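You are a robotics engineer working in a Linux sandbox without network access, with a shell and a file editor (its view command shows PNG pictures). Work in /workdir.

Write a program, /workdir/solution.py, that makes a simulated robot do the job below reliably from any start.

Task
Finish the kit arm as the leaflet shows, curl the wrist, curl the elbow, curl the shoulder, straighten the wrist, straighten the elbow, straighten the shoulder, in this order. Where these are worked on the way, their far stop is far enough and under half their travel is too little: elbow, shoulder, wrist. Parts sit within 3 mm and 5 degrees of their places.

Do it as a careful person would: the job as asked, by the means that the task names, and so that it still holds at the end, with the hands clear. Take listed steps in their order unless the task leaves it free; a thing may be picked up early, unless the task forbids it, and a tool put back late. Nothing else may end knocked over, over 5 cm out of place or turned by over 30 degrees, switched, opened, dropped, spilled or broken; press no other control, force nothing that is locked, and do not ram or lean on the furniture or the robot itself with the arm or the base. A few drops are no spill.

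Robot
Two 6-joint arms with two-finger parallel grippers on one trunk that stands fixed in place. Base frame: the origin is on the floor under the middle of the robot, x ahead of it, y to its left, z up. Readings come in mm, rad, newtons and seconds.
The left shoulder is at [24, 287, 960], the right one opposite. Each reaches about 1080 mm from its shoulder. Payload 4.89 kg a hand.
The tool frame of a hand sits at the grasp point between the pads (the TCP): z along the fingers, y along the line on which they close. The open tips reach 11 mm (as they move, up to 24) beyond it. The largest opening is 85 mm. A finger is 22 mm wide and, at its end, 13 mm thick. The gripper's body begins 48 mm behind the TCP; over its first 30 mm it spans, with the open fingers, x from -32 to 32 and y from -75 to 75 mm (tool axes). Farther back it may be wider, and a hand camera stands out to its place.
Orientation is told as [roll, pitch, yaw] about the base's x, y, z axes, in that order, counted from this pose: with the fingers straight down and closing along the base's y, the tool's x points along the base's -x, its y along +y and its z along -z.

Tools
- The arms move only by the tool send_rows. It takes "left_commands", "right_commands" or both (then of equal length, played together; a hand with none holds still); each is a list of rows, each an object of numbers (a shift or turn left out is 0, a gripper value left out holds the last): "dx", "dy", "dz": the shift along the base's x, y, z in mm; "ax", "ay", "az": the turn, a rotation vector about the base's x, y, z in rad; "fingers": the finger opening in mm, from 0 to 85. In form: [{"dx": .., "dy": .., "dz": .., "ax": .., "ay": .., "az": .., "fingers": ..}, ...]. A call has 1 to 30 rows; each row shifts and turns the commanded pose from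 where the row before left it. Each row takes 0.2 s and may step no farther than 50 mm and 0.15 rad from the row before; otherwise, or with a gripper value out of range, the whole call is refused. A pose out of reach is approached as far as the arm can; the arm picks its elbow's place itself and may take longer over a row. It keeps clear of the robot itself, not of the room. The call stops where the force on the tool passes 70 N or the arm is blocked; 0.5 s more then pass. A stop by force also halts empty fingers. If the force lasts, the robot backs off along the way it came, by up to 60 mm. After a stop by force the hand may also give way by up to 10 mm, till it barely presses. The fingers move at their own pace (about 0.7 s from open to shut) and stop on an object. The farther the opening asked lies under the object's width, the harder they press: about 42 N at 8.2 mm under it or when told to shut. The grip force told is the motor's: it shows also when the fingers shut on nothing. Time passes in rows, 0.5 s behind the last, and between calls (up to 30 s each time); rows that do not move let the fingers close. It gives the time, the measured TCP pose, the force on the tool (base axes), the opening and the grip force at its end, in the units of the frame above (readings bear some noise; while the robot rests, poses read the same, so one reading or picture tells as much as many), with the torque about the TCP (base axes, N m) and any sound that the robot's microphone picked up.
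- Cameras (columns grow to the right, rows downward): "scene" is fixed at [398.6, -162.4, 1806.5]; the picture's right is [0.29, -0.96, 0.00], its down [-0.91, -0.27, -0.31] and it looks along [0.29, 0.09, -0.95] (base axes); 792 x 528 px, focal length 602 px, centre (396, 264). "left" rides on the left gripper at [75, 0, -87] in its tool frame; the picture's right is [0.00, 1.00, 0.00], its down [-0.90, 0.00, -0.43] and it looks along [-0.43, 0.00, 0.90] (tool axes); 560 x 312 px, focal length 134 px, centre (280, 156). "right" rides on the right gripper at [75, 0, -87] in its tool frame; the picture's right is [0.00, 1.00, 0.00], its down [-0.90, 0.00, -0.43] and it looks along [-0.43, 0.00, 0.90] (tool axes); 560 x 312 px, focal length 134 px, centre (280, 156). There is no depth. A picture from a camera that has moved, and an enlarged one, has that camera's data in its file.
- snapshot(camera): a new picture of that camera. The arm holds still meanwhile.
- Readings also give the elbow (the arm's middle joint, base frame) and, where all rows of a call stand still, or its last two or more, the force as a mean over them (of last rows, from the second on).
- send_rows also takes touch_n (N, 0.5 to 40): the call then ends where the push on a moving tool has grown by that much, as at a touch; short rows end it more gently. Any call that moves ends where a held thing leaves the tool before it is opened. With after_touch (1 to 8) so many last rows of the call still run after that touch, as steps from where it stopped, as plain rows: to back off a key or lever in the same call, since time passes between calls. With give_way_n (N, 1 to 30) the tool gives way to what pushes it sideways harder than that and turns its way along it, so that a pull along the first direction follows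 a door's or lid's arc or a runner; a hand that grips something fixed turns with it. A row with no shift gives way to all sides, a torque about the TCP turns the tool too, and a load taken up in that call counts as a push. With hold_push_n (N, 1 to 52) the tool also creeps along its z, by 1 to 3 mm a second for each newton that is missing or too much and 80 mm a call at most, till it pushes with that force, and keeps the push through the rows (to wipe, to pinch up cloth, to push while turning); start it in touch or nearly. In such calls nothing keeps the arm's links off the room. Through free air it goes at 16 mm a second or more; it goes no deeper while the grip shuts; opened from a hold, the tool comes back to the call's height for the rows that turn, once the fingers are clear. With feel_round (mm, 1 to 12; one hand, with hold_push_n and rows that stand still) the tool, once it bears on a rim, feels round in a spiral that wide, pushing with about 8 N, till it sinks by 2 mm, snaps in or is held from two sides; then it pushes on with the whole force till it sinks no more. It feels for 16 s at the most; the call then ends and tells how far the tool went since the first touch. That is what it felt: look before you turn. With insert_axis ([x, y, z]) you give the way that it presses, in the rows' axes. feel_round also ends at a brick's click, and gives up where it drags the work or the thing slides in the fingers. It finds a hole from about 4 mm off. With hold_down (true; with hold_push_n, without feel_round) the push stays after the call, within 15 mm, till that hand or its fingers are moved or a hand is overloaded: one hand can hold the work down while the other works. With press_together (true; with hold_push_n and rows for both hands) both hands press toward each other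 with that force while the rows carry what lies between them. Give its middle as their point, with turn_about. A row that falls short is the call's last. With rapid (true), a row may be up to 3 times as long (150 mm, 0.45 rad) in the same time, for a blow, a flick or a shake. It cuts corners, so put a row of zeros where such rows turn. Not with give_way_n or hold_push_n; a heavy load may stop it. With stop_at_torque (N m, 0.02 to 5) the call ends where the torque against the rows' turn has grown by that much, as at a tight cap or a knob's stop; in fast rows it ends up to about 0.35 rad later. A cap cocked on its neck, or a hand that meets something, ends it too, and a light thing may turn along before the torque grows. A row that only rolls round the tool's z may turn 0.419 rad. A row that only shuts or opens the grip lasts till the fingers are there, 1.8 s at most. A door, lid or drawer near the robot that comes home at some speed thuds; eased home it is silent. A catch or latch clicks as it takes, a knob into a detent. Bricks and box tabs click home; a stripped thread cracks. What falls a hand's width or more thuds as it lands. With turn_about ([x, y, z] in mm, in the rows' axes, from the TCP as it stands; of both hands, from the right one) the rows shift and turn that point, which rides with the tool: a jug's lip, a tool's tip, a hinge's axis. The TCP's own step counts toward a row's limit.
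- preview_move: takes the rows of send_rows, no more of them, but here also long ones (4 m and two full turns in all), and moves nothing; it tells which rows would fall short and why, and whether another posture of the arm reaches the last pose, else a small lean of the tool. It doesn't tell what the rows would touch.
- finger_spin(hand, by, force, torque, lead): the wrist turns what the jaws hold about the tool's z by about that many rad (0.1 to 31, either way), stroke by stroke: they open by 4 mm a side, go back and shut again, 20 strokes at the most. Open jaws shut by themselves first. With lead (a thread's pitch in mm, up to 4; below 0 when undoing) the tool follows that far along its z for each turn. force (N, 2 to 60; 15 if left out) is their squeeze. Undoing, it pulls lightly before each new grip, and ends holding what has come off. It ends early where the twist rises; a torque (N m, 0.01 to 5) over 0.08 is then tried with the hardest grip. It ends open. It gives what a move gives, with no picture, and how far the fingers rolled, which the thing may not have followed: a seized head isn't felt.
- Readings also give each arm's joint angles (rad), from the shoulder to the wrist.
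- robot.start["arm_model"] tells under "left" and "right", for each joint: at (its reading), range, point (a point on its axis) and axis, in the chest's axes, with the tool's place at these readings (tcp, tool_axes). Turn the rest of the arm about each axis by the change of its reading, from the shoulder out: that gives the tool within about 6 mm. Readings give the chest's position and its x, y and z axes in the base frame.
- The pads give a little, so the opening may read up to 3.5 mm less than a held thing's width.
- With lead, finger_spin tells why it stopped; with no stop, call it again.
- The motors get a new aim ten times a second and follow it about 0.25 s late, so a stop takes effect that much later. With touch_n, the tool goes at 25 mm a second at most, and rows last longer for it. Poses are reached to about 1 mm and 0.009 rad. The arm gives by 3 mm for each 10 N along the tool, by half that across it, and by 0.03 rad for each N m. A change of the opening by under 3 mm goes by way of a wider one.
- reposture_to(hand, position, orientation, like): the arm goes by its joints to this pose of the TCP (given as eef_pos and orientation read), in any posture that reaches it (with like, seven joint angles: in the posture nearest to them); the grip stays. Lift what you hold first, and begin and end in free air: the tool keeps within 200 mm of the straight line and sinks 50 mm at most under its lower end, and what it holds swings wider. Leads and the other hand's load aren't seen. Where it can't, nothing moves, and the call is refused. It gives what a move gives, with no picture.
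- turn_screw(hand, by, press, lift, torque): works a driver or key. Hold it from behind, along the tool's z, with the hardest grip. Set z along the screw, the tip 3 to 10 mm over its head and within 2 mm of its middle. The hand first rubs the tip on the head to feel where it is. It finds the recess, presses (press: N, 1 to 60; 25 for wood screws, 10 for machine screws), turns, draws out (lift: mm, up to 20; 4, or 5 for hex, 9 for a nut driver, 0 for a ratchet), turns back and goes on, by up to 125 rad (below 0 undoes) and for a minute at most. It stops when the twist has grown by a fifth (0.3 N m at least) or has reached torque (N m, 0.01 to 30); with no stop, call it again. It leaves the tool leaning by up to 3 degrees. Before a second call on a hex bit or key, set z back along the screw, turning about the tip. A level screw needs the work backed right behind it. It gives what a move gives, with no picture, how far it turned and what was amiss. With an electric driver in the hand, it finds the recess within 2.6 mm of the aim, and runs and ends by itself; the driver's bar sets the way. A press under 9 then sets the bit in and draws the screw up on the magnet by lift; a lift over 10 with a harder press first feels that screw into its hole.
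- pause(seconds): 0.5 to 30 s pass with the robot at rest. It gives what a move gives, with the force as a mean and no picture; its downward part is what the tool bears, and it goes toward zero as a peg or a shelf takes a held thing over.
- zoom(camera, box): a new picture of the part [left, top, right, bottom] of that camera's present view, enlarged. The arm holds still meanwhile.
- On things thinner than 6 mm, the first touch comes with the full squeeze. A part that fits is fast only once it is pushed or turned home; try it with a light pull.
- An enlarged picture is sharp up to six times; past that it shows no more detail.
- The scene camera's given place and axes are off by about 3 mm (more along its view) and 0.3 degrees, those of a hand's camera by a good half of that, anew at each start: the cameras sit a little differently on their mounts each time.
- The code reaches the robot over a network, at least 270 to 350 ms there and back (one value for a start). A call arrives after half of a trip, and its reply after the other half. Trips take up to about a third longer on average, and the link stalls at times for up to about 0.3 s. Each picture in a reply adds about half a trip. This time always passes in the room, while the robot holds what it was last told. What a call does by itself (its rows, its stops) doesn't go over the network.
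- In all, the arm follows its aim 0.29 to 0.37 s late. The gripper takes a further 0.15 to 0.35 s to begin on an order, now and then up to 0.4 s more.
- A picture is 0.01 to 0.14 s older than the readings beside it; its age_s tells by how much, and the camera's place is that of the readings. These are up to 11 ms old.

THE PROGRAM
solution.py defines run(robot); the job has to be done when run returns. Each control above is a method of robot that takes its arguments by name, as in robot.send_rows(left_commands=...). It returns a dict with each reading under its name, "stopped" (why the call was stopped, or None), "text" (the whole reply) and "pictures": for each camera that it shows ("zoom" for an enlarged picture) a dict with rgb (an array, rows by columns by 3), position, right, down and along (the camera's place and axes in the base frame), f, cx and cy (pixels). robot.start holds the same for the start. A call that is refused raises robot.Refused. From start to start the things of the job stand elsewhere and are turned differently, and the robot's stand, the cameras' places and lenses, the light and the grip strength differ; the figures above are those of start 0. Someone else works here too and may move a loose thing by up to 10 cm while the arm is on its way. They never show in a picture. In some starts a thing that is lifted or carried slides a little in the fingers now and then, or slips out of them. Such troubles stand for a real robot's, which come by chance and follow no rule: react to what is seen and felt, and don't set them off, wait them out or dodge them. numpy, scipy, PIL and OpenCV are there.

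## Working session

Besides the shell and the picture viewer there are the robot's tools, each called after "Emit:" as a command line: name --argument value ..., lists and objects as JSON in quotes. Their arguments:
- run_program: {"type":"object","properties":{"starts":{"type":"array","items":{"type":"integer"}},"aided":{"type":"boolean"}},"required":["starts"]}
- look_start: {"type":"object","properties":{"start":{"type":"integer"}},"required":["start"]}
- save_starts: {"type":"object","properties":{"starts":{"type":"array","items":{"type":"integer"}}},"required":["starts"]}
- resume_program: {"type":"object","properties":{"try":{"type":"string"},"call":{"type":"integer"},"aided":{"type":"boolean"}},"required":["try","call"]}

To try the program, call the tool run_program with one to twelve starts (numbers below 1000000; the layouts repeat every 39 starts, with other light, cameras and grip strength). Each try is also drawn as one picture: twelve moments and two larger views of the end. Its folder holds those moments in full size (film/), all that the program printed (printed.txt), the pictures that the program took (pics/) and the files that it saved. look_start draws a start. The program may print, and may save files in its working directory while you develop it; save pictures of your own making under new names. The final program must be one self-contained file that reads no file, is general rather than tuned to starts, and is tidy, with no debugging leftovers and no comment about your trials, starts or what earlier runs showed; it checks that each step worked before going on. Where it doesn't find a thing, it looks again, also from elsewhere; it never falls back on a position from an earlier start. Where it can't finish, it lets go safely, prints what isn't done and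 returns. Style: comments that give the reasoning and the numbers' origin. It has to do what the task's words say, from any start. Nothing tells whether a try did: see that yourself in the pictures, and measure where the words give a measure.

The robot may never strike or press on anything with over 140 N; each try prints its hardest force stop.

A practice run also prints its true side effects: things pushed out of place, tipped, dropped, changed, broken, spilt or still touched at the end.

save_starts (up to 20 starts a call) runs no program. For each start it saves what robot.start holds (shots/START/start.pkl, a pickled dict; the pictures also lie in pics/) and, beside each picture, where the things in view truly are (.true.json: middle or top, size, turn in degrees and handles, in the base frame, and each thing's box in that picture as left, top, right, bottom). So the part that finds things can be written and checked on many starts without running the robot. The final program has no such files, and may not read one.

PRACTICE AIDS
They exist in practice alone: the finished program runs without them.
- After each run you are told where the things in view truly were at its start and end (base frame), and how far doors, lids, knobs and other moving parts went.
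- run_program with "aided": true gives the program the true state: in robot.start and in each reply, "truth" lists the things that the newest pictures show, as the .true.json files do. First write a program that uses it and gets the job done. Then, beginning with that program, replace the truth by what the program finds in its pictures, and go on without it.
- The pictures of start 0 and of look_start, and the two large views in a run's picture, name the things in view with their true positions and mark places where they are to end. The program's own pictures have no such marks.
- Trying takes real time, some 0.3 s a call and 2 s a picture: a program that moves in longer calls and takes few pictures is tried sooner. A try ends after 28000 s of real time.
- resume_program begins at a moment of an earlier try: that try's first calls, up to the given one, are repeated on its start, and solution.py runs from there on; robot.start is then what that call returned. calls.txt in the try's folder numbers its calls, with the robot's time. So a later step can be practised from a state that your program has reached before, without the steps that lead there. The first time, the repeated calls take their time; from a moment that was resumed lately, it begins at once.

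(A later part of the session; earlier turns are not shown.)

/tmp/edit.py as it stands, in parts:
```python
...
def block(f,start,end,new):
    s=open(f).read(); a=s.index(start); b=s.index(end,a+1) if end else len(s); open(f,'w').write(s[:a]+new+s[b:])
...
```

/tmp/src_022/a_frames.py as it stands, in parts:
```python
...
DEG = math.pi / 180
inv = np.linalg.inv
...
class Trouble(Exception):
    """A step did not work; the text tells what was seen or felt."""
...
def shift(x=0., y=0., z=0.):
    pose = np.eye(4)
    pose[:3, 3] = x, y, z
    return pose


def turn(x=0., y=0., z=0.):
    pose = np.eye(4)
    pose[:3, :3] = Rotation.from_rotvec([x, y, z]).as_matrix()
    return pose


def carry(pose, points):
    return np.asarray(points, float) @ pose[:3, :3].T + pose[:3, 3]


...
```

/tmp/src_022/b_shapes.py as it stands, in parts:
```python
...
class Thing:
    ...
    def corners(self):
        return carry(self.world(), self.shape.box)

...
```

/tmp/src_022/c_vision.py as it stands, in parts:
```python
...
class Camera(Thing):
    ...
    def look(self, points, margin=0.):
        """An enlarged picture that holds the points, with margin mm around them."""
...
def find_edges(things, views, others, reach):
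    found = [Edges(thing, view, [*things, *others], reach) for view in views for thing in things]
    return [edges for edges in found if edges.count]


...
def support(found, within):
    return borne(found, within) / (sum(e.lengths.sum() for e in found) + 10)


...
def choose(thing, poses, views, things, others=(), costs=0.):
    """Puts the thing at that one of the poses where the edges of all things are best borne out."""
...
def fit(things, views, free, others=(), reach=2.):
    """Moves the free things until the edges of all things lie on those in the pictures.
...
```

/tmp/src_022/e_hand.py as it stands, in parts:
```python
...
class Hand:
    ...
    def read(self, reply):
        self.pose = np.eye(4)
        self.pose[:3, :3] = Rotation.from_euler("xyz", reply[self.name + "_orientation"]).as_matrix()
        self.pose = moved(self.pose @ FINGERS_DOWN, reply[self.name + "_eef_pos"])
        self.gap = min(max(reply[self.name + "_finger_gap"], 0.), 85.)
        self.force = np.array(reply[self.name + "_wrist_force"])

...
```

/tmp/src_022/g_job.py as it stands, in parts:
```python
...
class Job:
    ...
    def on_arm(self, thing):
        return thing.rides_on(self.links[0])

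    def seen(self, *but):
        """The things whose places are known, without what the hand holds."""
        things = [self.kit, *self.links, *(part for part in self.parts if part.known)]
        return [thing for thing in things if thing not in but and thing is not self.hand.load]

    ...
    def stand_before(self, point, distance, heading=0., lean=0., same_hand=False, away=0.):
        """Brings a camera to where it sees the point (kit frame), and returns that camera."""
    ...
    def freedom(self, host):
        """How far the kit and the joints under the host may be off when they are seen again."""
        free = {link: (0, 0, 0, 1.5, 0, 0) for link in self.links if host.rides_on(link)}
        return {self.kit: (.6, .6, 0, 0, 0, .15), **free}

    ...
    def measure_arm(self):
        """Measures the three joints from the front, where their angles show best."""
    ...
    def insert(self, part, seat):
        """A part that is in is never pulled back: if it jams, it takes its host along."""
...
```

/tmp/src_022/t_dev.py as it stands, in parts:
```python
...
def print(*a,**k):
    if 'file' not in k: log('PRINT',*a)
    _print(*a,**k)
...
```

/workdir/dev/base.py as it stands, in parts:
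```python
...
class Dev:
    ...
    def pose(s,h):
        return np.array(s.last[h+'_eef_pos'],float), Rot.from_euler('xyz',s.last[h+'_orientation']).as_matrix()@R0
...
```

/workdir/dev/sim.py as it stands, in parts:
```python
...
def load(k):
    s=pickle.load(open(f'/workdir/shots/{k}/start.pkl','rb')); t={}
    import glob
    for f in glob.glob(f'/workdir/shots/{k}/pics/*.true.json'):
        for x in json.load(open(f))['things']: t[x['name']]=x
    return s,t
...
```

```bash
cd /workdir; cat dev/lg.sh; dev/lg.sh 022_start171 | grep -v 'search\|free_hand\|changed_areas' | cut -c1-190 | sed -n 14,70p
```

```text
#!/bin/bash
# lg.sh RUNGLOB [all]
for d in /workdir/runs/$1*; do echo "== $d"; if [ -n "$2" ]; then cut -c1-260 $d/log.txt; else grep -v '^\[[0-9 s]*\]     \.' $d/log.txt | cut -c1-300; fi; done
[70 180s] inspect battery ->  w 4.7 err [ 0.4 -0.3 -0.9] yaw 0.2 tilt 8/8 share 0.35 ov28-29 cpu 16
[70 180s] locate battery ->  err [ 0.4 -0.3 -0.9] yaw 0.2 tilt 8/8 share 0.35 ov16-29 cpu 60
[70 180s] plan battery ->  left w37/49 t[8, 0] h9.0/0  cpu 0
[72 201s] confirm battery ->  True err [ 0.1 -0.7 -0.6] yaw 0.4 tilt 7/8 share 0.88 ov30-30 cpu 1
[77 213s] pick_up battery ->  gap 37.1  cpu 0
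[80 217s] measure_load battery ->  moved 0.5 -0.0 -0.5 | -0.3 -0.4 -0.2 err [ 0.2 -0.5 -1.1] yaw 0.1 tilt 1/1 angles 0.0/0.0 0.0/0.0 0.0/0.0 kit 708.1 -50.0 741.4 | 0.0 -0.0 0.0 share 0.77 o
[85 224s] lower_in battery ->  True at 0.3 0.4 3.4 | -0.0 -0.1 0.0 catches 0  cpu 0
[88 228s] check_seat battery left ->  True at -0.9 0.3 0.6 | 0.4 0.6 -0.1 err [0.3 0.7 1. ] yaw -0.1 tilt 1/0 ev 0.63 share 0.83 ov32-32 cpu 0
[88 228s] plan servo board ->  left w60/72 t[20, 20] h5.0/-0  cpu 0
[90 235s] confirm servo board ->  True err [-0.1  0.4  0. ] yaw 0.1 tilt 0/0 share 0.68 ov33-33 cpu 1
[94 248s] pick_up servo board ->  gap 60.1  cpu 0
[94 248s] TEST DROP servo board 6 13 [637. 105. 827.]
[96 253s] PRINT the left hand was stopped: test drop
[117 289s] inspect servo board ->  w -0.6 err [ 148.5 -234.    16.9] yaw -51.4 tilt 90/10 share 0.10 ov40-41 cpu 15
[126 319s] inspect servo board ->  w 7.7 err [ 0.  -0.  -0.3] yaw -0.3 tilt 10/10 share 0.23 ov42-43 cpu 19
[126 319s] locate servo board ->  err [ 0.  -0.  -0.3] yaw -0.3 tilt 10/10 share 0.23 ov34-43 cpu 51
[126 319s] plan servo board ->  left w46/58 t[14, 10] h0.7/19 REGRIP  cpu 1
[128 344s] confirm servo board ->  True err [-0.1 -0.3 -0.2] yaw -0.5 tilt 10/10 share 0.69 ov44-44 cpu 1
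[134 358s] pick_up servo board ->  gap 46.0  cpu 0
[139 370s] set_down servo board ->    cpu 0
[139 370s] plan servo board ->  right w60/72 t[10, 10] h5.0/0  cpu 0
[149 393s] survey ->  kit 707.8 -50.0 741.6 | 0.0 -0.0 -0.0 true [708.0, -50.0, 827.0] cam [ 75.6   1.9 -87.2] share 0.74 ov45-50 cpu 7
[151 399s] confirm servo board ->  True err [0.  0.5 0.1] yaw 0.1 tilt 0/0 share 0.72 ov51-51 cpu 1
[159 418s] pick_up servo board -> FAIL Trouble('the servo board did not come up')   cpu 0
[159 418s] PRINT the servo board did not come up
[178 449s] inspect servo board ->  w -0.1 err [ 180.4 -273.9    6.5] yaw -89.0 tilt 180/0 share 0.12 ov58-59 cpu 19
[187 484s] inspect servo board ->  w 9.5 err [-0.3  0.4  0.1] yaw -0.0 tilt 0/0 share 0.23 ov60-61 cpu 18
[187 484s] locate servo board ->  err [-0.3  0.4  0.1] yaw -0.0 tilt 0/0 share 0.23 ov52-61 cpu 53
[187 484s] plan servo board ->  right w60/72 t[10, 10] h7.0/-0  cpu 0
[189 505s] confirm servo board ->  True err [-0.1  0.2  0.2] yaw 0.0 tilt 0/0 share 0.72 ov62-62 cpu 1
[194 519s] pick_up servo board ->  gap 59.7  cpu 0
[197 523s] measure_load servo board ->  moved 0.2 0.3 0.3 | -0.5 -0.5 0.1 err [ 0.3 -0.1 -0.4] yaw 0.3 tilt 0/1 angles 0.0/0.0 0.0/0.0 0.0/0.0 kit 707.8 -50.2 741.6 | -0.0 -0.0 -0.0 share 0.
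[205 534s] lower_in servo board ->  True at -0.3 0.6 -0.3 | 0.3 0.3 -0.2 catches 1  cpu 0
[208 539s] check_seat servo board right ->  True at 0.0 0.0 0.0 | 0.0 0.0 0.0 err [-0.6  0.2  0.1] yaw 0.0 tilt 0/1 ev 0.59 share 0.67 ov64-64 cpu 0
[208 539s] plan receiver ->  right w36/48 t[20, 20] h5.0/-6  cpu 0
[210 547s] confirm receiver ->  True err [ 0.2  0.1 -0.7] yaw -0.1 tilt 0/0 share 0.67 ov65-65 cpu 1
[214 558s] pick_up receiver ->  gap 35.7  cpu 0
[214 558s] TEST DROP receiver 1 5 [664. 104. 833.]
[216 562s] PRINT the right hand was stopped: test drop
[222 578s] check_seat receiver right ->  False at -1.6 0.5 -0.2 | 0.6 -0.6 -0.1 err [   2.1 -170.6   23.7] yaw -79.1 tilt 1/180 ev 0.59 share 0.26 ov66-66 cpu 0
[226 585s] inspect receiver ->  w -7.0 err [  -1.2 -183.4   32.4] yaw -82.2 tilt 162/180 share 0.34 ov67-68 cpu 17
[245 630s] inspect receiver ->  w 13.7 err [-0.5  0.4 -0.9] yaw 0.3 tilt 180/180 share 0.47 ov75-76 cpu 13
[245 630s] locate receiver ->  err [-0.5  0.4 -0.9] yaw 0.3 tilt 180/180 share 0.47 ov66-76 cpu 39
[245 630s] plan receiver ->  right w16/28 t[60, 55] h-7.9/-2 REGRIP  cpu 3
[247 653s] confirm receiver ->  True err [ 0.3  0.3 -0.8] yaw 0.5 tilt 180/180 share 0.76 ov77-77 cpu 1
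[248 655s] pick_up receiver -> FAIL Trouble("the right hand was stopped: stopped in row 2 (right hand): the force on the tool changed by as much as was asked; the commanded pose now lies on 
[248 655s] PRINT the right hand was stopped: stopped in row 2 (right hand): the force on the tool changed by as much as was asked; the commanded pose now lies on the row's line, as far along
[267 688s] inspect receiver ->  w 13.5 err [-0.2  0.6 -0.9] yaw 0.4 tilt 180/180 share 0.42 ov84-85 cpu 14
[267 688s] locate receiver ->  err [-0.2  0.6 -0.9] yaw 0.4 tilt 180/180 share 0.42 ov78-85 cpu 22
[267 688s] plan receiver ->  right w16/28 t[60, 55] h-7.9/-2 REGRIP  cpu 3
[269 710s] confirm receiver ->  True err [ 0.2  0.1 -0.9] yaw 0.4 tilt 180/180 share 0.78 ov86-86 cpu 1
[270 713s] pick_up receiver -> FAIL Trouble("the right hand was stopped: stopped in row 2 (right hand): the force on the tool changed by as much as was asked; the commanded pose now lies on 
[270 713s] PRINT the right hand was stopped: stopped in row 2 (right hand): the force on the tool changed by as much as was asked; the commanded pose now lies on the row's line, as far along
[289 745s] inspect receiver ->  w 14.1 err [-0.4  0.3 -0.7] yaw 0.3 tilt 180/180 share 0.42 ov93-94 cpu 13
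[289 745s] locate receiver ->  err [-0.4  0.3 -0.7] yaw 0.3 tilt 180/180 share 0.42 ov87-94 cpu 21
[289 745s] plan receiver ->  right w16/28 t[60, 55] h-7.9/-2 REGRIP  cpu 3
[291 768s] confirm receiver ->  True err [ 0.2  0.5 -0.7] yaw 0.5 tilt 180/180 share 0.78 ov95-95 cpu 1
```

```bash
cd /workdir; cat src/f_plan.py
```

```text
# ---------------------------------------------------------------- planning

Grip = namedtuple("Grip", "hand pose width opening")     # pose: of the tool, in the gripped thing's frame
TRAVEL_ROOM = 12.      # mm kept on the way; the arm strays by up to 5 and cuts corners
FINGER_ROOM = .6       # mm kept by the fingers at a grip, where the hand is placed to 0.4
CRUISE = 62.           # mm over the table: above the tallest loose part, wherever it may have been pushed
OVERSHOOT = 4 * DEG    # pads and arm give by some 3 degrees, so the hand aims this far past a joint's stop
STAND_OFF = 55.        # mm from which a grip is approached and to which the hand withdraws
BACK = shift(z=-STAND_OFF)


def clearance(hand, poses, gap, things, load=None):
    """The least distance (mm) of hand, load and arm from the things and from the robot, at each pose.

    The other arm is taken to be parked. A pose out of reach gives -99.
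    """
    poses = np.reshape(poses, (-1, 4, 4))
    joints, arm = posture(hand.side, poses)
    least = np.full(len(poses), -99.)
    able = joint_room(joints) > 0
    if not able.any():
        return least
    poses, arm = poses[able], arm[able]
    balls = hand_balls(gap)
    if load is not None:
        balls = np.vstack([balls, np.c_[load, np.zeros(len(load))]])
    body = balls[:, 3] > 0
    tool = balls[:, :3] @ poses[:, :3, :3].transpose(0, 2, 1) + poses[:, None, :3, 3]
    # Beyond the fingers' ends the model is rougher and errors are larger: 3 mm more, 8 for the arm.
    centres = np.concatenate([tool, arm[:, 4:]], 1)
    radii = np.broadcast_to(np.r_[balls[:, 3] + 3 * body, ARM_RADII[4:] + 8], centres.shape[:2])
    gaps = [thing.shape.distance(carry(inv(thing.world()), centres), radii).min(1) - thing.doubt for thing in things]
    gaps.append(TRUNK.distance(centres, radii).min(1))

    def apart(a, a_radii, b, b_radii):
        return (norm(a[:, :, None] - b[:, None], axis=3) - a_radii[:, None] - b_radii).min((1, 2))

    other = np.concatenate([posture(-hand.side, hand.other_park)[1], [carry(hand.other_park, [[0, 0, -60]])]], 1)
    outer = np.r_[body, np.ones(len(ARM_RADII) - 4, bool)]
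    gaps.append(apart(centres[:, outer], radii[0, outer], other, np.r_[ARM_RADII, 110]))
    gaps.append(apart(tool[:, body], balls[body, 3], arm[:, :13], ARM_RADII[:13] - 15))
    least[able] = np.min(gaps, 0)
    return least


def sweep(hand, a, b, stride):
    """A straight way from a to b. The tool rolls the long way round if joint 6 would pass its end."""
    poses = line(a, b, stride)
    end = np.unwrap(posture(hand.side, [a, *poses])[0][:, 5])[-1]
    if abs(end) < math.pi:
        return poses
    roll = step_between(a, b)[1] @ b[:3, 2] - hand.side * math.copysign(2 * math.pi, end)
    unrolled = b @ turn(z=-roll)
    poses = line(a, unrolled, stride, fewest=math.ceil((norm(step_between(a, unrolled)[1]) + abs(roll)) / .13))
    return [pose @ turn(z=roll * (k + 1) / len(poses)) for k, pose in enumerate(poses)]


def route(hand, start, goal, gaps, things, load=None):
    """The corners of a short clear way, or None.

    Ways grow from both ends through poses strewn over the straight line, the least detour first.
    A short way is also a low one, so what slips out of the fingers does not fall far.
    """
    def room(poses):
        return np.min([clearance(hand, poses, gap, things, load) for gap in gaps], 0)

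    def apart(poses, other):
        return norm(np.array(poses)[..., :3, 3] - other[:3, 3], axis=-1)

    def fits(poses):
        # An end may be closer to something than a way should be; the way then draws off from it.
        need = np.minimum(*(least + apart(poses, end) / 10 for end, least in zip((start, goal), tightest)))
        return room(poses) > need.clip(None, TRAVEL_ROOM)

    def clear(a, b):
        poses = sweep(hand, a, b, 12)
        return fits(poses[len(poses) // 2 % 5::5]).all() and fits(poses).all()

    tightest = room([start, goal]).clip(-8) - 1
    if clear(start, goal):
        return [start, goal]
    dice, straight = np.random.default_rng(0), [start, *sweep(hand, start, goal, 12)]
    spots = []
    for size in np.geomspace(20, 260, 250):
        pose = straight[round((len(straight) - 1) * min(max(dice.uniform(-.4, 1.4), 0), 1))]
        x, y, z = dice.normal(0, .8 * size, 3)
        spots.append(moved(pose @ turn(*dice.normal(0, size / 1500, 3)), [x, y, abs(z)]))
    trees = [[start]], [[goal]]
    for spot in sorted(itertools.compress(spots, fits(spots)), key=lambda spot: apart([start, goal], spot).sum()):
        halves = []
        for tree in trees:
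            closest = np.argsort(apart([way[-1] for way in tree], spot))[:2]
            halves.append(next((tree[k] + [spot] for k in sorted({0, *closest}) if clear(tree[k][-1], spot)), None))
            if halves[-1]:
                tree.append(halves[-1])
        if all(halves):
            way = halves[0] + halves[1][-2::-1]
            for k in range(len(way) - 2, 0, -1):     # corners that are not needed go
                if clear(way[k - 1], way[k + 1]):
                    del way[k]
            return way
    return None


def grips_at(points, closing, width, depths):
    """Grips (width, costs, poses of the tool) that close along an axis (0, 1, 2) of a part, at any tilt about it.

    Each takes one of the points (cost, place) between the pads, one of the depths inside their rim.
    A tilted pad gets a better hold on a flat part with its corner, so it may also be set aside.
    """
    across = (turn(z=math.pi / 2), np.eye(4), turn(x=math.pi / 2))[closing]
    holds = [(5 / depth + .4 * (aside != 0), across @ turn(y=tilt * DEG) @ FINGERS_DOWN
              @ shift(aside, 0, depth - tip_reach(width)) @ turn(z=flip))
             for tilt, depth, flip in itertools.product(range(-180, 180, 10), depths, (0, math.pi))
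             for aside in ((0, 11 - depth, depth - 11) if depth < 11 and tilt % 90 else (0,))]
    grips = [(cost + more, moved(pose, point)) for cost, point in points for more, pose in holds]
    return width, *map(np.array, zip(*grips))


@functools.cache
def firm_grips(part):
    """The grips with which a part can be pressed home: across it, or else lengthwise."""
    return [grips_at([(cost, (0, 0, part.grip_height))], closing, part.shape.size[closing], (12, 9, 7, 5, 4))
            for closing, cost in ((1, 0), (0, .6))]


@functools.cache
def any_grips(shape):
    """The grips with which a part can be moved: on any two opposite faces, also toward their rims."""
    corners, grips = np.vstack(shape.solids), []
    for closing, width in enumerate(shape.size):
        faces = [corners[abs(corners[:, closing] - end[closing]) < 1] for end in (shape.low, shape.high)]
        if all(map(len, faces)):                     # pins are no face
            low, high = np.max([face.min(0) for face in faces], 0), np.min([face.max(0) for face in faces], 0)
            reach = np.minimum((high - low) / 2, 4 + (high - low) / 4)      # but not too far from the weight
            offsets = itertools.product(*((0, size, -size) if size > 3 else (0,) for size in reach))
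            points = [(norm(offset) / 12 + width / 60, (low + high) / 2 + offset) for offset in offsets]
            grips.append(grips_at(points, closing, width, (9, 4)))
    return grips


def plan_transfer(hands, part, grips, goals, things, slack, steepest):
    """The best of the grips that takes the part to one of the goals (cost, pose), with that goal; or None.

    hands holds (cost, hand). The fingers open by slack mm more than the part's width.
    """
    here, options = part.world(), []
    close_by = [thing for thing in things if thing.shape is not NEIGHBOURS]

    def strain(hand, tools, gaps):
        """A cost for each pose's tilt and for joints near their ends; inf where the hand can't be."""
        tilts = np.arccos(-tools[:, 2, 2].clip(-1, 1))
        room = np.min([joint_room(posture(hand.side, moved(tools, [0, 0, up]))[0]) for up in (0, 30)], 0)
        # The pads have to close about level, or one of them would meet the table first.
        able = (tilts < steepest) & (abs(tools[:, 2, 1]) < .45) & (room > 0)
        for gap in gaps:
            able[able] = clearance(hand, tools[able], gap, close_by) > FINGER_ROOM
        return np.where(able, tilts + 4 * (.3 - room).clip(0), np.inf)

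    for (hand_cost, hand), (width, costs, poses) in itertools.product(hands, grips):
        gaps = width, min(width + slack, 85)
        costs = costs + hand_cost + strain(hand, here @ poses, gaps)
        costs, poses = costs[costs < np.inf], poses[costs < np.inf]
        for goal_cost, goal in goals:
            options += [(cost, Grip(hand, pose, *gaps), goal) for cost, pose
                        in zip(costs + goal_cost + strain(hand, goal @ poses, gaps), poses) if cost < np.inf]

    def can_leave(grip, place):
        pose = place @ grip.pose
        return all(clearance(grip.hand, line(pose, end, 8), gap, close_by).min() > FINGER_ROOM
                   for gap, end in ((grip.opening, pose @ BACK), (grip.width, part.over(place) @ grip.pose)))

    options = (option[1:] for option in sorted(options, key=lambda option: option[0])[:1500])
    options = ((grip, goal) for grip, goal in options if can_leave(grip, here) and can_leave(grip, goal))
    for grip, goal in itertools.islice(options, 12):
        ends = part.over(here) @ grip.pose, part.over(goal) @ grip.pose
        if route(grip.hand, *ends, [grip.width], things, carry(inv(grip.pose), part.shape.box)):
            return grip, goal
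    return None


def plan_push(hands, part, things):
    """The best way to set the finger tips on top of a part, one toward each of its ends; or None."""
    (height, gap), options = part.top, []
    for (cost, hand), side, tilt in itertools.product(hands, (-1, 1), range(-40, 41, 10)):
        # Tilted tips bear with their round corners: 5 mm in radius, and 6 mm off the tool's axis.
        pose = (shift(z=height + 5) @ turn(z=side * math.pi / 2) @ turn(y=tilt * DEG) @ FINGERS_DOWN
                @ shift(6 * np.sign(tilt), 0, 5 - tip_reach(gap)))
        tool = part.world() @ pose
        if clearance(hand, [tool, *line(tool, tool @ BACK, 8)], 30, things).min() > 2:
            room = joint_room(posture(hand.side, tool)[0])[0]
            options.append((cost + abs(tilt) / 25 + 5 * max(.3 - room, 0), Grip(hand, pose, gap, 30)))
    return min(options, key=lambda option: option[0])[1] if options else None


def plan_bend(hands, link, goal, things):
    """The best grip for turning a link toward the goal angle, with the angle that it gets to; or None.

    Pads on the link's front and back steer its angle best. Pads on its sides let it swivel by a few
    degrees, but that grip can come from above where the other would bring the wrist down to the table.
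    """
    start = link.angle
    angles = np.linspace(start, goal, math.ceil(abs(goal - start) / (7 * DEG)) + 1)
    others = [thing for thing in things if thing is not link]
    options = []
    for (hand_cost, hand), axis, hold in itertools.product(hands, (0, 1), (10, 2)):
        width = link.widths[axis]
        poses = np.array([shift(z=link.grip_height) @ turn(z=axis * math.pi / 2) @ turn(y=tilt * DEG) @ FINGERS_DOWN
                          @ shift(z=hold - tip_reach(width)) @ turn(z=flip)
                          for tilt in range(-170, 181, 10) for flip in (0, math.pi)])
        least, last = np.full(len(poses), .3), None
        for angle in angles:
            link.angle = angle
            tool = link.world() @ poses
            joints, gaps = posture(hand.side, tool)[0], clearance(hand, tool, width, others)
            going = gaps > 1.5
            if last is not None:
                going &= abs(joints - last).max(1) < .6      # no joint has to jump or swing wide
            poses, tool, last = poses[going], tool[going], joints[going]
            least = np.min([least[going], joint_room(last), gaps[going] / 12], 0)    # 0.3 rad are worth 3.6 mm
            free = np.ones(len(poses), bool)                 # whether the open hand can come and go here
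            for back, room in (0, 2), (STAND_OFF, 8), (15, 2), (35, 2):
                free[free] = clearance(hand, tool[free] @ shift(z=-back), width + 16, things) > room
            if angle == goal:
                link.angle = goal + math.copysign(OVERSHOOT, goal - start)
                free[free] = clearance(hand, link.world() @ poses[free], width, others) > -2
            if angle == start:
                poses, last, least = poses[free], last[free], least[free]
            else:
                left = abs(goal - angle) / abs(goal - start)
                options += [(hand_cost + axis + 1 / hold + 2 * (left > 0) + 4 * left - 4 * least[n],
                             Grip(hand, poses[n], width, width + 16), angle) for n in np.flatnonzero(free)]
    link.angle = start
    return min(options, key=lambda option: option[0])[1:] if options else None


def vantage(hand, point, distance, heading, lean, things, away):
    """A clear pose from which the hand's camera sees the point about so, as (cost, pose); or None.

    heading is the way the camera faces; with no lean the fingers point straight down. The point
    lies 17 degrees off the tool's axis, where the open fingers hide nothing of what is around it.
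    The camera has to get at least away mm from where it is.
    """
    sight = hand.camera.pose[:3, 3] + distance * np.array([-math.sin(17 * DEG), 0, math.cos(17 * DEG)])
    changes = np.array(list(itertools.product(np.arange(-9, 9) * 20 * DEG, np.arange(-2, 4) * 12 * DEG, (0, 70, 140))))
    poses = np.array([shift(*point) @ turn(z=heading + more) @ turn(y=-lean - tilt) @ FINGERS_DOWN @ shift(*-sight)
                      @ shift(z=-back) for more, tilt, back in changes])
    usable = clearance(hand, poses, 85, things) > TRAVEL_ROOM + 3
    usable &= joint_room(posture(hand.side, poses)[0]) > .05
    usable &= norm((poses @ hand.camera.pose - hand.camera.world())[:, :3, 3], axis=1) >= away
    return min(zip(abs(changes[usable]) @ [1, 2, 1 / 90], poses[usable]), key=lambda option: option[0], default=None)
```

```bash
cat /tmp/bash_jobs.1000/c547d17c095d/stdout
```

```text
874.8208594322205
886.613783121109
465
exp err pct [[0.1, 0.2, 0.3], [0.3, 0.9, 1.9], [2.1, 5.6, 5.6], [5.4, 12.0, 49.2]] bad 71
 support ok [[0.38, 0.42, 0.35, 0.43], [0.48, 0.46, 0.42, 0.46], [0.55, 0.53, 0.54, 0.56], [0.68, 0.67, 0.62, 0.64]]
 support bad [[0.64, 0.6, 0.36, 0.46], [0.73, 0.79, 0.47, 0.54], [0.79, 0.82, 0.62, 0.59]]
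greedy err pct [[0.1, 0.2, 0.3], [0.3, 0.7, 0.8], [0.5, 1.1, 1.4], [0.6, 1.3, 2.5]] bad 3
 support ok [[0.39, 0.4, 0.35, 0.43], [0.48, 0.47, 0.44, 0.49], [0.55, 0.53, 0.54, 0.56], [0.67, 0.67, 0.62, 0.64]]
 support bad [[0.6, 0.7, 0.48, 0.53], [0.67, 0.71, 0.49, 0.57], [0.68, 0.71, 0.49, 0.57]]
017_start1/snap_192 [0.1, 0.9, 49.9] [-0.5  2.2 48.2] [0.6  0.7  0.48 0.53] | [-0.4  2.  48.5] [0.61 0.71 0.49 0.54]
017_start4/snap_283 [4.2, 80.0, 50.0] [ 4.  80.1 51.7] [0.52 0.57 0.38 0.44] | [ 3.7 80.8 46.1] [0.42 0.63 0.34 0.4 ]
017_start4/snap_334 [22.5, 0.0, 1.3] [22.6 -0.2  3.8] [0.68 0.71 0.49 0.57] | [23.6  2.8  0.4] [0.58 0.29 0.3  0.36]
best [[0.1, 0.2, 0.3], [0.3, 0.7, 0.9], [0.5, 1.1, 1.4], [0.6, 1.3, 2.5]]
```

```bash
cd /workdir; cat > /tmp/e1.py <<'EOF'
import sys; sys.path.insert(0,'/workdir/dev')
from edit import *
block(G,'    def measure_arm(self):','    # ------------------------------------------------------------ handling the parts','''    def measure_arm(self):
        """Measures the three joints from the front, where their angles show best."""
        riders = [thing for thing in self.seen() if self.on_arm(thing)]
        groups = riders[:1], riders[1:2], riders[2:]         # the wrist counts with what it carries
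        frames = [np.vstack([thing.corners() for thing in things]) for things in (riders[:2], riders[1:])]
        middle = carry(inv(self.kit.pose), (np.vstack(frames).min(0) + np.vstack(frames).max(0)) / 2)
        for heading in 0, 25 * DEG:                  # from aside, the arm stands before another background
            camera = self.stand_before(middle, 300, heading, 45 * DEG)
            views, below = [camera.look(points, 20) for points in frames], [self.kit]
            for link, own in zip(self.links, groups):        # from the foot up, since each carries the next
                # Past the stops too, since a joint's angle makes up for errors of those under it.
                angles = np.arange(-4 * DEG, link.travel + 5 * DEG, 2 * DEG)
                choose(link, [shift(*link.pose[:3, 3]) @ turn(x=angle) for angle in angles], views, own, below)
                below += own
                fit(below, views, self.freedom(link))
            fit(below, views, self.freedom(self.links[-1]))
            shares = [support(find_edges(own, views, below, .4), .3) for own in groups]
            if min(shares) > .33:
                return
        if min(shares[:2]) < .33:                    # the wrist's is also low where a part has come off it
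            raise Trouble("the kit's arm does not look as it should")

''')
EOF
cat dev/edit.py; python /tmp/e1.py; grep -n "def measure_arm" -A26 src/g_job.py | tail -8
```

```text
def sub(f,a,b,n=1):
    s=open(f).read(); assert s.count(a)>=1,(f,a); assert n!=1 or s.count(a)==1,(f,a,s.count(a)); open(f,'w').write(s.replace(a,b))
def block(f,start,end,new):
    s=open(f).read(); a=s.index(start); b=s.index(end,a+1) if end else len(s); open(f,'w').write(s[:a]+new+s[b:])
A='/workdir/src/a_frames.py'; B='/workdir/src/b_shapes.py'; C='/workdir/src/c_vision.py'; S='/workdir/src/c2_scan.py'; D='/workdir/src/d_arm.py'
H='/workdir/src/e_hand.py'; G='/workdir/src/g_job.py'; P='/workdir/src/f_plan.py'; T='/workdir/src/t_dev.py'
411-        if min(shares[:2]) < .33:                    # the wrist's is also low where a part has come off it
412-            raise Trouble("the kit's arm does not look as it should")
413-
414-    # ------------------------------------------------------------ handling the parts
415-
416-    def free_places(self, part, attitudes, drop=0.):
417-        """Goals (cost, pose) on the mat, or drop mm over it, with the part turned in one of these ways."""
418-        here = carry(inv(self.kit.pose), part.world()[:3, 3])
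```

```bash
cd /workdir; dev/lg.sh 022_start166 | grep -v 'search\|free_hand' | cut -c1-230 | sed -n 1,40p; cat dev/mc.py | head -60
```

```text
== /workdir/runs/022_start166
[5 6s] find_kit ->  kit 514.4 52.4 738.8 | 0.0 -0.0 0.1 true [508.0, 50.0, 827.0] cam [ 75.1  -0.7 -87.8] share 0.24 ov0-2 cpu 5
[12 6s] take_stock ->  battery True err [ 6.3  2.  -2.8] yaw 0.2 tilt 0/0; servo board True err [ 5.8  1.8 -2.9] yaw 0.1 tilt 0/0; receiver True err [ 7.2  1.5 -3.7] yaw 0.7 tilt 0/0; claw servo True err [ 8.1  1.5 -4.2] yaw 0.5 t
[12 6s] plan battery ->  left w37/49 t[0, 0] h9.0/0  cpu 1
[21 49s] survey ->  kit 507.9 50.0 741.7 | -0.0 -0.0 0.1 true [508.0, 50.0, 827.0] cam [ 76.1   0.3 -88.9] share 0.71 ov9-14 cpu 7
[21 49s] plan battery ->  left w37/49 t[0, 0] h9.0/0  cpu 1
[23 58s] confirm battery ->  True err [0.1 0.2 0.4] yaw -0.0 tilt 0/0 share 0.64 ov15-15 cpu 1
[29 72s] pick_up battery ->  gap 0.1  cpu 0
[30 73s] PRINT the left hand was stopped: stopped in row 1 (left hand): the held thing left the tool; the commanded pose is now the measured one
[49 83s] changed_areas ->  [[522.0, 66.0], [351.0, 197.0], [415.0, 402.0], [354.0, 401.0], [416.0, 341.0], [354.0, 340.0], [359.0, -107.0], [594.0, 404.0], [537.0, 343.0], [474.0, 341.0], [475.0, 403.0], [534.0, 403.0], [595.0, 34
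[53 109s] inspect battery ->  w -0.1 err [108.6  10.8   0.2] yaw -0.8 tilt 180/0 share 0.10 ov22-23 cpu 9
[57 126s] inspect battery ->  w -0.3 err [ 33.7 274.2   9.3] yaw 47.5 tilt 90/0 share 0.11 ov24-25 cpu 12
[61 146s] inspect battery ->  w -1.4 err [-39.5 159.7   0.2] yaw -56.5 tilt 180/0 share 0.12 ov26-27 cpu 12
[70 174s] inspect battery ->  w 5.0 err [ 0.4 -0.6  0.4] yaw -0.4 tilt 0/0 share 0.30 ov28-29 cpu 12
[70 174s] locate battery ->  err [ 0.4 -0.6  0.4] yaw -0.4 tilt 0/0 share 0.30 ov16-29 cpu 58
[70 174s] plan battery ->  left w37/49 t[0, 0] h9.0/0  cpu 1
[72 189s] confirm battery ->  True err [ 0.7 -0.5  0.6] yaw -0.5 tilt 0/0 share 0.64 ov30-30 cpu 1
[77 201s] pick_up battery ->  gap 36.8  cpu 0
[79 208s] PRINT the left hand was stopped: stopped in row 1 (left hand): the held thing left the tool; the commanded pose is now the measured one
[97 219s] changed_areas ->  [[522.0, 68.0], [351.0, 198.0], [415.0, 403.0], [416.0, 340.0], [354.0, 401.0], [355.0, 340.0], [359.0, -107.0], [594.0, 404.0], [537.0, 343.0], [474.0, 341.0], [475.0, 403.0], [534.0, 403.0], [595.0, 3
[101 244s] inspect battery ->  w -0.2 err [-110.4  -97.4   10.4] yaw -16.0 tilt 119/170 share 0.07 ov37-38 cpu 9
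[105 262s] inspect battery ->  w -0.1 err [ -95.8 -102.8    5.2] yaw 89.1 tilt 90/170 share 0.35 ov39-40 cpu 9
[109 278s] inspect battery ->  w -0.5 err [-181.3  166.7    8.6] yaw 30.3 tilt 90/170 share 0.10 ov41-42 cpu 11
[118 304s] inspect battery ->  w 1.9 err [-0.3  0.2  0.9] yaw 0.3 tilt 170/170 share 0.25 ov43-44 cpu 11
[135 350s] inspect battery ->  w 0.7 err [-269.5  151.1   -3.9] yaw 89.0 tilt 180/170 share 0.27 ov45-46 cpu 12
[139 369s] inspect battery ->  w -0.2 err [-269.1  156.8   -3.8] yaw 89.0 tilt 180/170 share 0.26 ov47-48 cpu 11
[169 435s] inspect battery ->  w -1.8 err [-148.5 -337.7   -3.6] yaw -0.9 tilt 180/170 share 0.34 ov49-50 cpu 11
[173 454s] inspect battery ->  w 0.4 err [-267.3  152.2   -3.9] yaw 89.0 tilt 180/170 share 0.31 ov51-52 cpu 11
[173 454s] locate battery -> FAIL Trouble('the battery is not to be seen') err [-57.7   3.1  59. ] yaw -1.0 tilt 0/170 share 0.31 ov31-52 cpu 139
[173 454s] PRINT the battery is not to be seen
[189 467s] changed_areas ->  [[522.0, 68.0], [351.0, 197.0], [415.0, 403.0], [354.0, 401.0], [416.0, 341.0], [354.0, 340.0], [359.0, -107.0], [594.0, 404.0], [537.0, 343.0], [475.0, 403.0], [474.0, 341.0], [534.0, 403.0], [595.0, 
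[193 493s] inspect battery ->  w -0.1 err [-107.5  -96.7   -3.8] yaw -19.0 tilt 180/170 share 0.27 ov59-60 cpu 9
[197 510s] inspect battery ->  w -1.5 err [-254.2   48.    -3.8] yaw -76.1 tilt 180/170 share 0.15 ov61-62 cpu 11
[201 532s] inspect battery ->  w -0.3 err [-88.8 -92.8  11.7] yaw -84.2 tilt 90/170 share 0.16 ov63-64 cpu 10
[210 556s] inspect battery ->  w 2.4 err [-0.3  0.6  0.4] yaw -0.0 tilt 166/170 share 0.37 ov65-66 cpu 11
[227 600s] inspect battery ->  w 0.5 err [-287.7  167.4   -3.6] yaw -0.8 tilt 180/170 share 0.26 ov67-68 cpu 11
[244 641s] inspect battery ->  w 0.2 err [-284.   171.2   -3.8] yaw -0.8 tilt 180/170 share 0.25 ov69-70 cpu 11
[261 685s] inspect battery ->  w -1.8 err [-157.1 -340.6    5.1] yaw -1.0 tilt 90/170 share 0.31 ov71-72 cpu 11
[265 704s] inspect battery ->  w 0.4 err [-267.7  152.4   -3.9] yaw 89.0 tilt 180/170 share 0.36 ov73-74 cpu 11
[269 723s] inspect battery ->  w 0.2 err [-268.6  153.7   -3.9] yaw 89.0 tilt 180/170 share 0.16 ov75-76 cpu 10
import sys
ARGS=sys.argv[1:]; __name__='x'
exec(open('/workdir/dev/sim.py').read())
rng=np.random.default_rng(int(ARGS[0])); N=int(ARGS[1]); ONLY=eval(ARGS[2]) if len(ARGS)>2 else None
ATT={'up':np.eye(4),'down':turn(x=math.pi),'side':turn(x=math.pi/2),'end':turn(y=math.pi/2)}
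CASES={0:['up','down','down'],1:['up','down','down'],2:['down','side','down'],3:['side','side','end'],4:['side','side','end','up']}
for n in range(N):
    k=int(rng.integers(20)); i=int(rng.integers(5)); att=rng.choice(CASES[i])
    st,t=load(k); rb=Fake(st); JOB=j=SJob(rb); rb.job=j; j.truth=t; j.log=[]; j.width=0
    j.find_kit(); j.take_stock()
    for h in j.hands: h.kit_pose=j.kit.pose
    for p in j.parts[:i]: p.pose,p.parent=p.seats[0],p.host
    j.robot.catches=max(0,i-1); p=j.parts[i]; a=p.pose[:2,3]; b=(inv(j.kit.pose)@p.host.world()@p.seats[0])[:2,3]
    while True:
        xy=a+(b-a)*rng.uniform()+rng.normal(0,10 if i<3 else 70,2); z=6.5*(abs(xy[0])<75 and -65<xy[1]<155)
        p.pose=shift(*xy,z)@turn(z=rng.uniform(0,6.3))@lying(p.shape,ATT[att])
        c=p.corners()+[0,0,.3]
        if -205<xy[0]<130 and xy[1]<265 and all(o.shape.distance(carry(inv(o.world()),c),np.zeros(64)).min()>0 for o in j.seen(p)): break
    if ONLY and n not in ONLY: continue
    t0=time.time(); res=[]; p0=p.pose; yaw=round(math.degrees(math.atan2(p.pose[1,0],p.pose[0,0])))
    for step in range(5):
        try: g,goal,seat=Job.plan(j,p)
        except Trouble: res.append('NONE'); pickle.dump((k,i,p.pose),open(f'/tmp/none_{ARGS[0]}_{n}.pkl','wb')); break
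        tl=[round(math.degrees(math.acos(np.clip(-(T@g.pose)[2,2],-1,1)))) for T in (p.world(),goal)]
        lean=round(math.degrees(math.acos(np.clip(goal[2,2],-1,1))))
        res.append(f"{g.hand.name[0]}{g.width:.0f}{tl}>{'SEAT' if seat is not None else lean}".replace(' ',''))
        if seat is not None: break
        p.pose=inv(j.kit.pose)@goal; j.hand=g.hand
        if lean<85:
            ax=np.cross(p.pose[:3,2],[0,0,1]); R=turn(*ax/(norm(ax)+1e-9)*lean*DEG)@p.pose
            p.pose=shift(*carry(p.pose,p.shape.middle)[:2])@turn(z=math.atan2(R[1,0],R[0,0]))
    print(n,f'L{k}',p.name,att,xy.round(),z,yaw,'=>',' '.join(res),f'{time.time()-t0:.0f}s',flush=True)
```

```bash
cd /workdir; cat src/c2_scan.py; ls runs/022_start166/*changed*
```

```text
# ---------------------------------------------------------------- searching in pictures

def likeness(rgb, colour):
    """How much each pixel looks like the colour (0 to 1). Glare pales a colour but keeps its hue."""
    rgb, colour = np.asarray(rgb, np.float32), np.array(colour, np.float32)
    grey = rgb.mean(-1)
    tint, wanted = (rgb - grey[..., None]) / (grey[..., None] + 20), colour - colour.mean()
    strength = norm(tint, axis=-1)
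    if norm(wanted) > 1:
        hue = tint @ wanted / norm(wanted) / (strength + 1e-6)
        return ((hue - .75) / .2).clip(0, 1) * (strength / .3).clip(0, 1)
    shade = (grey - 75) / 40 if colour[0] > 128 else (115 - grey) / 40
    return shade.clip(0, 1) * (2 - strength / .2).clip(0, 1)


def coloured(thing, colour, view, others):
    """How much the picture shows the colour on the thing's body (its first solid), and on its marks; 0 to 1 each."""
    def share(points):
        points = carry(thing.world(), np.reshape(points, (-1, 3)))
        for other in [thing, *others]:
            back = inv(other.world())
            points = points[~other.shape.hides(carry(back, view.eye()[:3, 3]), carry(back, points))]
        pixels = view.project(points)[0]
        columns, rows = pixels[view.holds(pixels)].astype(int).T
        return likeness(view.rgb[rows, columns], colour).sum() / (len(rows) + 3)

    grid = np.array(list(itertools.product((-1, -.75, -.45, -.15, .15, .45, .75, 1), repeat=3)))
    (low, high), eye = thing.shape.bounds[0], carry(inv(thing.world()), view.eye()[:3, 3])
    marks = [mark for mark in thing.shape.marks if outward(mark) @ eye > .5 * norm(eye)]      # not those seen edge on
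    return (share((low + high + grid[(abs(grid) == 1).sum(1) == 1] * (high - low)) / 2),
            share([mark + (mark.mean(0) - mark) * inward for mark in marks for inward in (.4, .55, .7, .85)]))


def flat_map(views, frame, cells, cell, colour, known):
    """Lays views from one eye flat on the frame's x-y plane.

    Returns 9 layers: how clearly an edge runs in each of 8 directions (below 0: it runs across),
    and the likeness to the colour. Edges that the known things account for are left out.
    """
    grid = np.stack(np.meshgrid(np.arange(cells[0]), np.arange(cells[1]), [0], indexing="ij"), -1)[:, :, 0]
    points = carry(frame, grid * cell)
    layers = np.zeros((9, *cells), np.float32)
    for view in views:
        pixels, depth = view.project(points)
        inside = view.holds(pixels, 5)
        if not inside.any():
            continue
        blur = .35 * cell * view.focal / np.median(depth[inside])
        flat = cv2.remap(cv2.GaussianBlur(view.smooth, (0, 0), blur), (pixels - .5).astype(np.float32), None,
                         cv2.INTER_LINEAR, borderMode=cv2.BORDER_REPLICATE)
        dx, dy = (cv2.Sobel(flat, -1, *order) / 8 for order in ((0, 1), (1, 0)))
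        # Doubled angles make an edge count the same whichever side is the brighter one.
        run = -((dx + 1j * dy) ** 2).sum(2) / ((dx * dx + dy * dy).sum(2) + 2.5 ** 2)
        layers[:8, inside] = (run[inside] * np.exp(-1j * np.arange(8) * math.pi / 4)[:, None]).real
        layers[8, inside] = likeness(255 * (flat[inside] / 255) ** 1.25, colour)
    eye = carry(inv(frame), views[0].eye()[:3, 3])
    explained = np.zeros(cells, np.uint8)
    for thing in known:
        spots = np.rint(outline(thing.shape, inv(frame) @ thing.world(), eye)[0] / cell).astype(int)
        explained[tuple(spots[((spots >= 0) & (spots < cells)).all(1)].T)] = 1
    layers[:8] *= 1 - cv2.dilate(explained, np.ones((5, 5), np.uint8))
    return layers


def outline(shape, pose, eye):
    """Where the shape's edges fall on the plane z = 0, seen from the eye, and their layers in a flat map."""
    seen = shape.edges_seen(carry(inv(pose), eye))
    rays = carry(pose, [shape.points[seen], shape.points[seen] + .01 * shape.tangents[seen]]) - eye
    spots, beside = eye[:2] - eye[2] * rays[..., :2] / np.minimum(rays[..., 2:], -1)
    return spots, np.rint(np.arctan2(*(beside - spots).T[::-1]) * 8 / math.pi).astype(int) % 8


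def scan(views, frame, area, shape, rests, colour, known=(), cell=1.):
    """Slides the shape over the area ((x from, to), (y from, to)) of the frame's x-y plane.

    It is tried in each of the rests at every turn. Returns the 8 best matches as (score, pose).
    """
    radius = norm(shape.size) / 2
    level = min(shape.size[2] / 2, 26)
    rim = math.ceil(2 * radius / cell)
    low, span = np.array(area)[:, 0], np.diff(area)[:, 0]
    corner = frame @ shift(*(low - rim * cell), level)
    inner = np.ceil(span / cell).astype(int)
    layers = flat_map(views, corner, tuple(inner + 2 * rim), cell, colour, known)
    eye = carry(inv(corner), views[0].eye()[:3, 3])
    # One template serves as far as the changing line of sight shifts its top by 2 cells;
    # turns are so close that its far corner is off by as much.
    tiles = np.ceil(inner / (4 * eye[2] / level)).astype(int)
    tile = -(-inner // tiles)
    layers = np.pad(layers, ((0, 0), (0, tiles[0]), (0, tiles[1])))
    windows = np.lib.stride_tricks.sliding_window_view(layers, tile, (1, 2))
    turns = np.linspace(0, 2 * math.pi, max(24, round(math.pi * radius / 2 / cell / 2) * 2), endpoint=False)
    matches = []
    for first in itertools.product(*(rim + np.arange(n) * size for n, size in zip(tiles, tile))):
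        centre = np.array(first) + tile // 2
        for rest, angle in itertools.product(rests, turns):
            pose = shift(*centre * cell, -level) @ turn(z=angle) @ rest
            spots, runs = outline(shape, pose, eye)
            some = slice(None, None, len(spots) // 120 + 1)
            spots, runs = spots[some] / cell - centre, runs[some]
            middle, count = spots.mean(0), len(spots)
            rings = [middle + scale * (spots[::4] - middle) for scale in (.7, 1.6)]
            rows, columns = (np.rint(np.vstack([spots, *rings])).astype(int).clip(-rim, rim - 1) + first).T
            inside, outside = np.split(windows[8, rows[count:], columns[count:]], 2)
            edges = windows[runs, rows[:count], columns[:count]]
            # Print and borders offer many long lines that run one way, so the weaker of the
            # template's two directions counts most.
            lengthwise = (runs - np.bincount(runs).argmax() + 1) % 8 < 3
            weaker = np.min([edges[way].mean(0) for way in (lengthwise, ~lengthwise) if way.any()], 0)
            score = .7 * weaker + .3 * edges.mean(0) + .3 * (inside - .3 * outside).mean(0)
            best = np.unravel_index(score.argmax(), score.shape)
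            matches.append((score[best], corner @ moved(pose, [*(best - tile // 2) * cell, 0])))
    distinct = []
    for score, pose in sorted(matches, key=lambda match: -match[0]):
        if len(distinct) < 8 and not any(near(pose, other, 10 * cell, .5) for _, other in distinct):
            distinct.append((score, pose))
    return distinct


def changes(old, new, height):
    """The points at that height where two pictures of the fixed camera differ, the largest patch first."""
    gain = np.median((old.smooth + 1) / (new.smooth + 1), (0, 1))
    differs = abs(cv2.GaussianBlur(old.smooth - gain * new.smooth, (0, 0), 1.2)).max(2) > 10     # grain stays under 5
    patches = cv2.morphologyEx(differs.astype(np.uint8), cv2.MORPH_CLOSE, np.ones((5, 5), np.uint8))
    _, _, sizes, middles = cv2.connectedComponentsWithStats(patches)
    order = [k + 1 for k in np.argsort(-sizes[1:, cv2.CC_STAT_AREA]) if sizes[k + 1, cv2.CC_STAT_AREA] > 25]
    eye = new.eye()
    rays = np.c_[(middles[order] - new.centre) / new.focal, np.ones(len(order))] @ eye[:3, :3].T
    return eye[:3, 3] + rays * (height - eye[2, 3]) / rays[:, 2:]
runs/022_start166/snap_049_changed_areas.pkl
runs/022_start166/snap_097_changed_areas.pkl
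runs/022_start166/snap_189_changed_areas.pkl
runs/022_start166/snap_286_changed_areas.pkl
runs/022_start166/snap_382_changed_areas.pkl
runs/022_start166/snap_478_changed_areas.pkl
```

```bash
cd /workdir; cat > /tmp/c1.py <<'EOF'
__name__='x'
exec(open('/workdir/dev/ins2.py').read())
for f in sorted(glob.glob('/workdir/runs/022_*/snap_*_changed_areas.pkl')):
    o=load(f); b=o[9]; v=o[0][0]
    print(f[14:-18],len(o[0]),b.focal,np.round(b.centre,2),round(v.focal,1),np.round(v.centre,2),v.rgb.shape)
EOF
python /tmp/c1.py | awk '{k=substr($1,1,12)} k!=p{print} {p=k}'
```

```text
022_start156/snap_098 15 1093.7 [462.2 323.1] 1095.1 [458.9 328.6] (528, 792, 3)
022_start159/snap_142 7 758.5 [377.9 251.9] 751.2 [381.9 254.6] (528, 792, 3)
022_start166/snap_049 15 979.1 [456.7 203.2] 974.4 [452.9 199.5] (528, 792, 3)
022_start167/snap_065 10 1105.8 [507.8 272.2] 1105.0 [502.3 267.4] (528, 792, 3)
022_start168/snap_045 15 859.6 [368.6 244.4] 859.1 [368.3 245.6] (528, 792, 3)
022_start170/snap_074 14 1357.4 [509.2 287.1] 1359.5 [516.4 288.1] (528, 792, 3)
022_start171/snap_049 15 1453.4 [460.5 250.7] 1456.2 [451.3 248.3] (528, 792, 3)
022_start172/snap_091 15 922.8 [447.1 306.5] 924.3 [442.8 302.4] (528, 792, 3)
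022_start174/snap_050 15 1098.9 [463.8 239.2] 1098.0 [464.6 235.4] (528, 792, 3)
```

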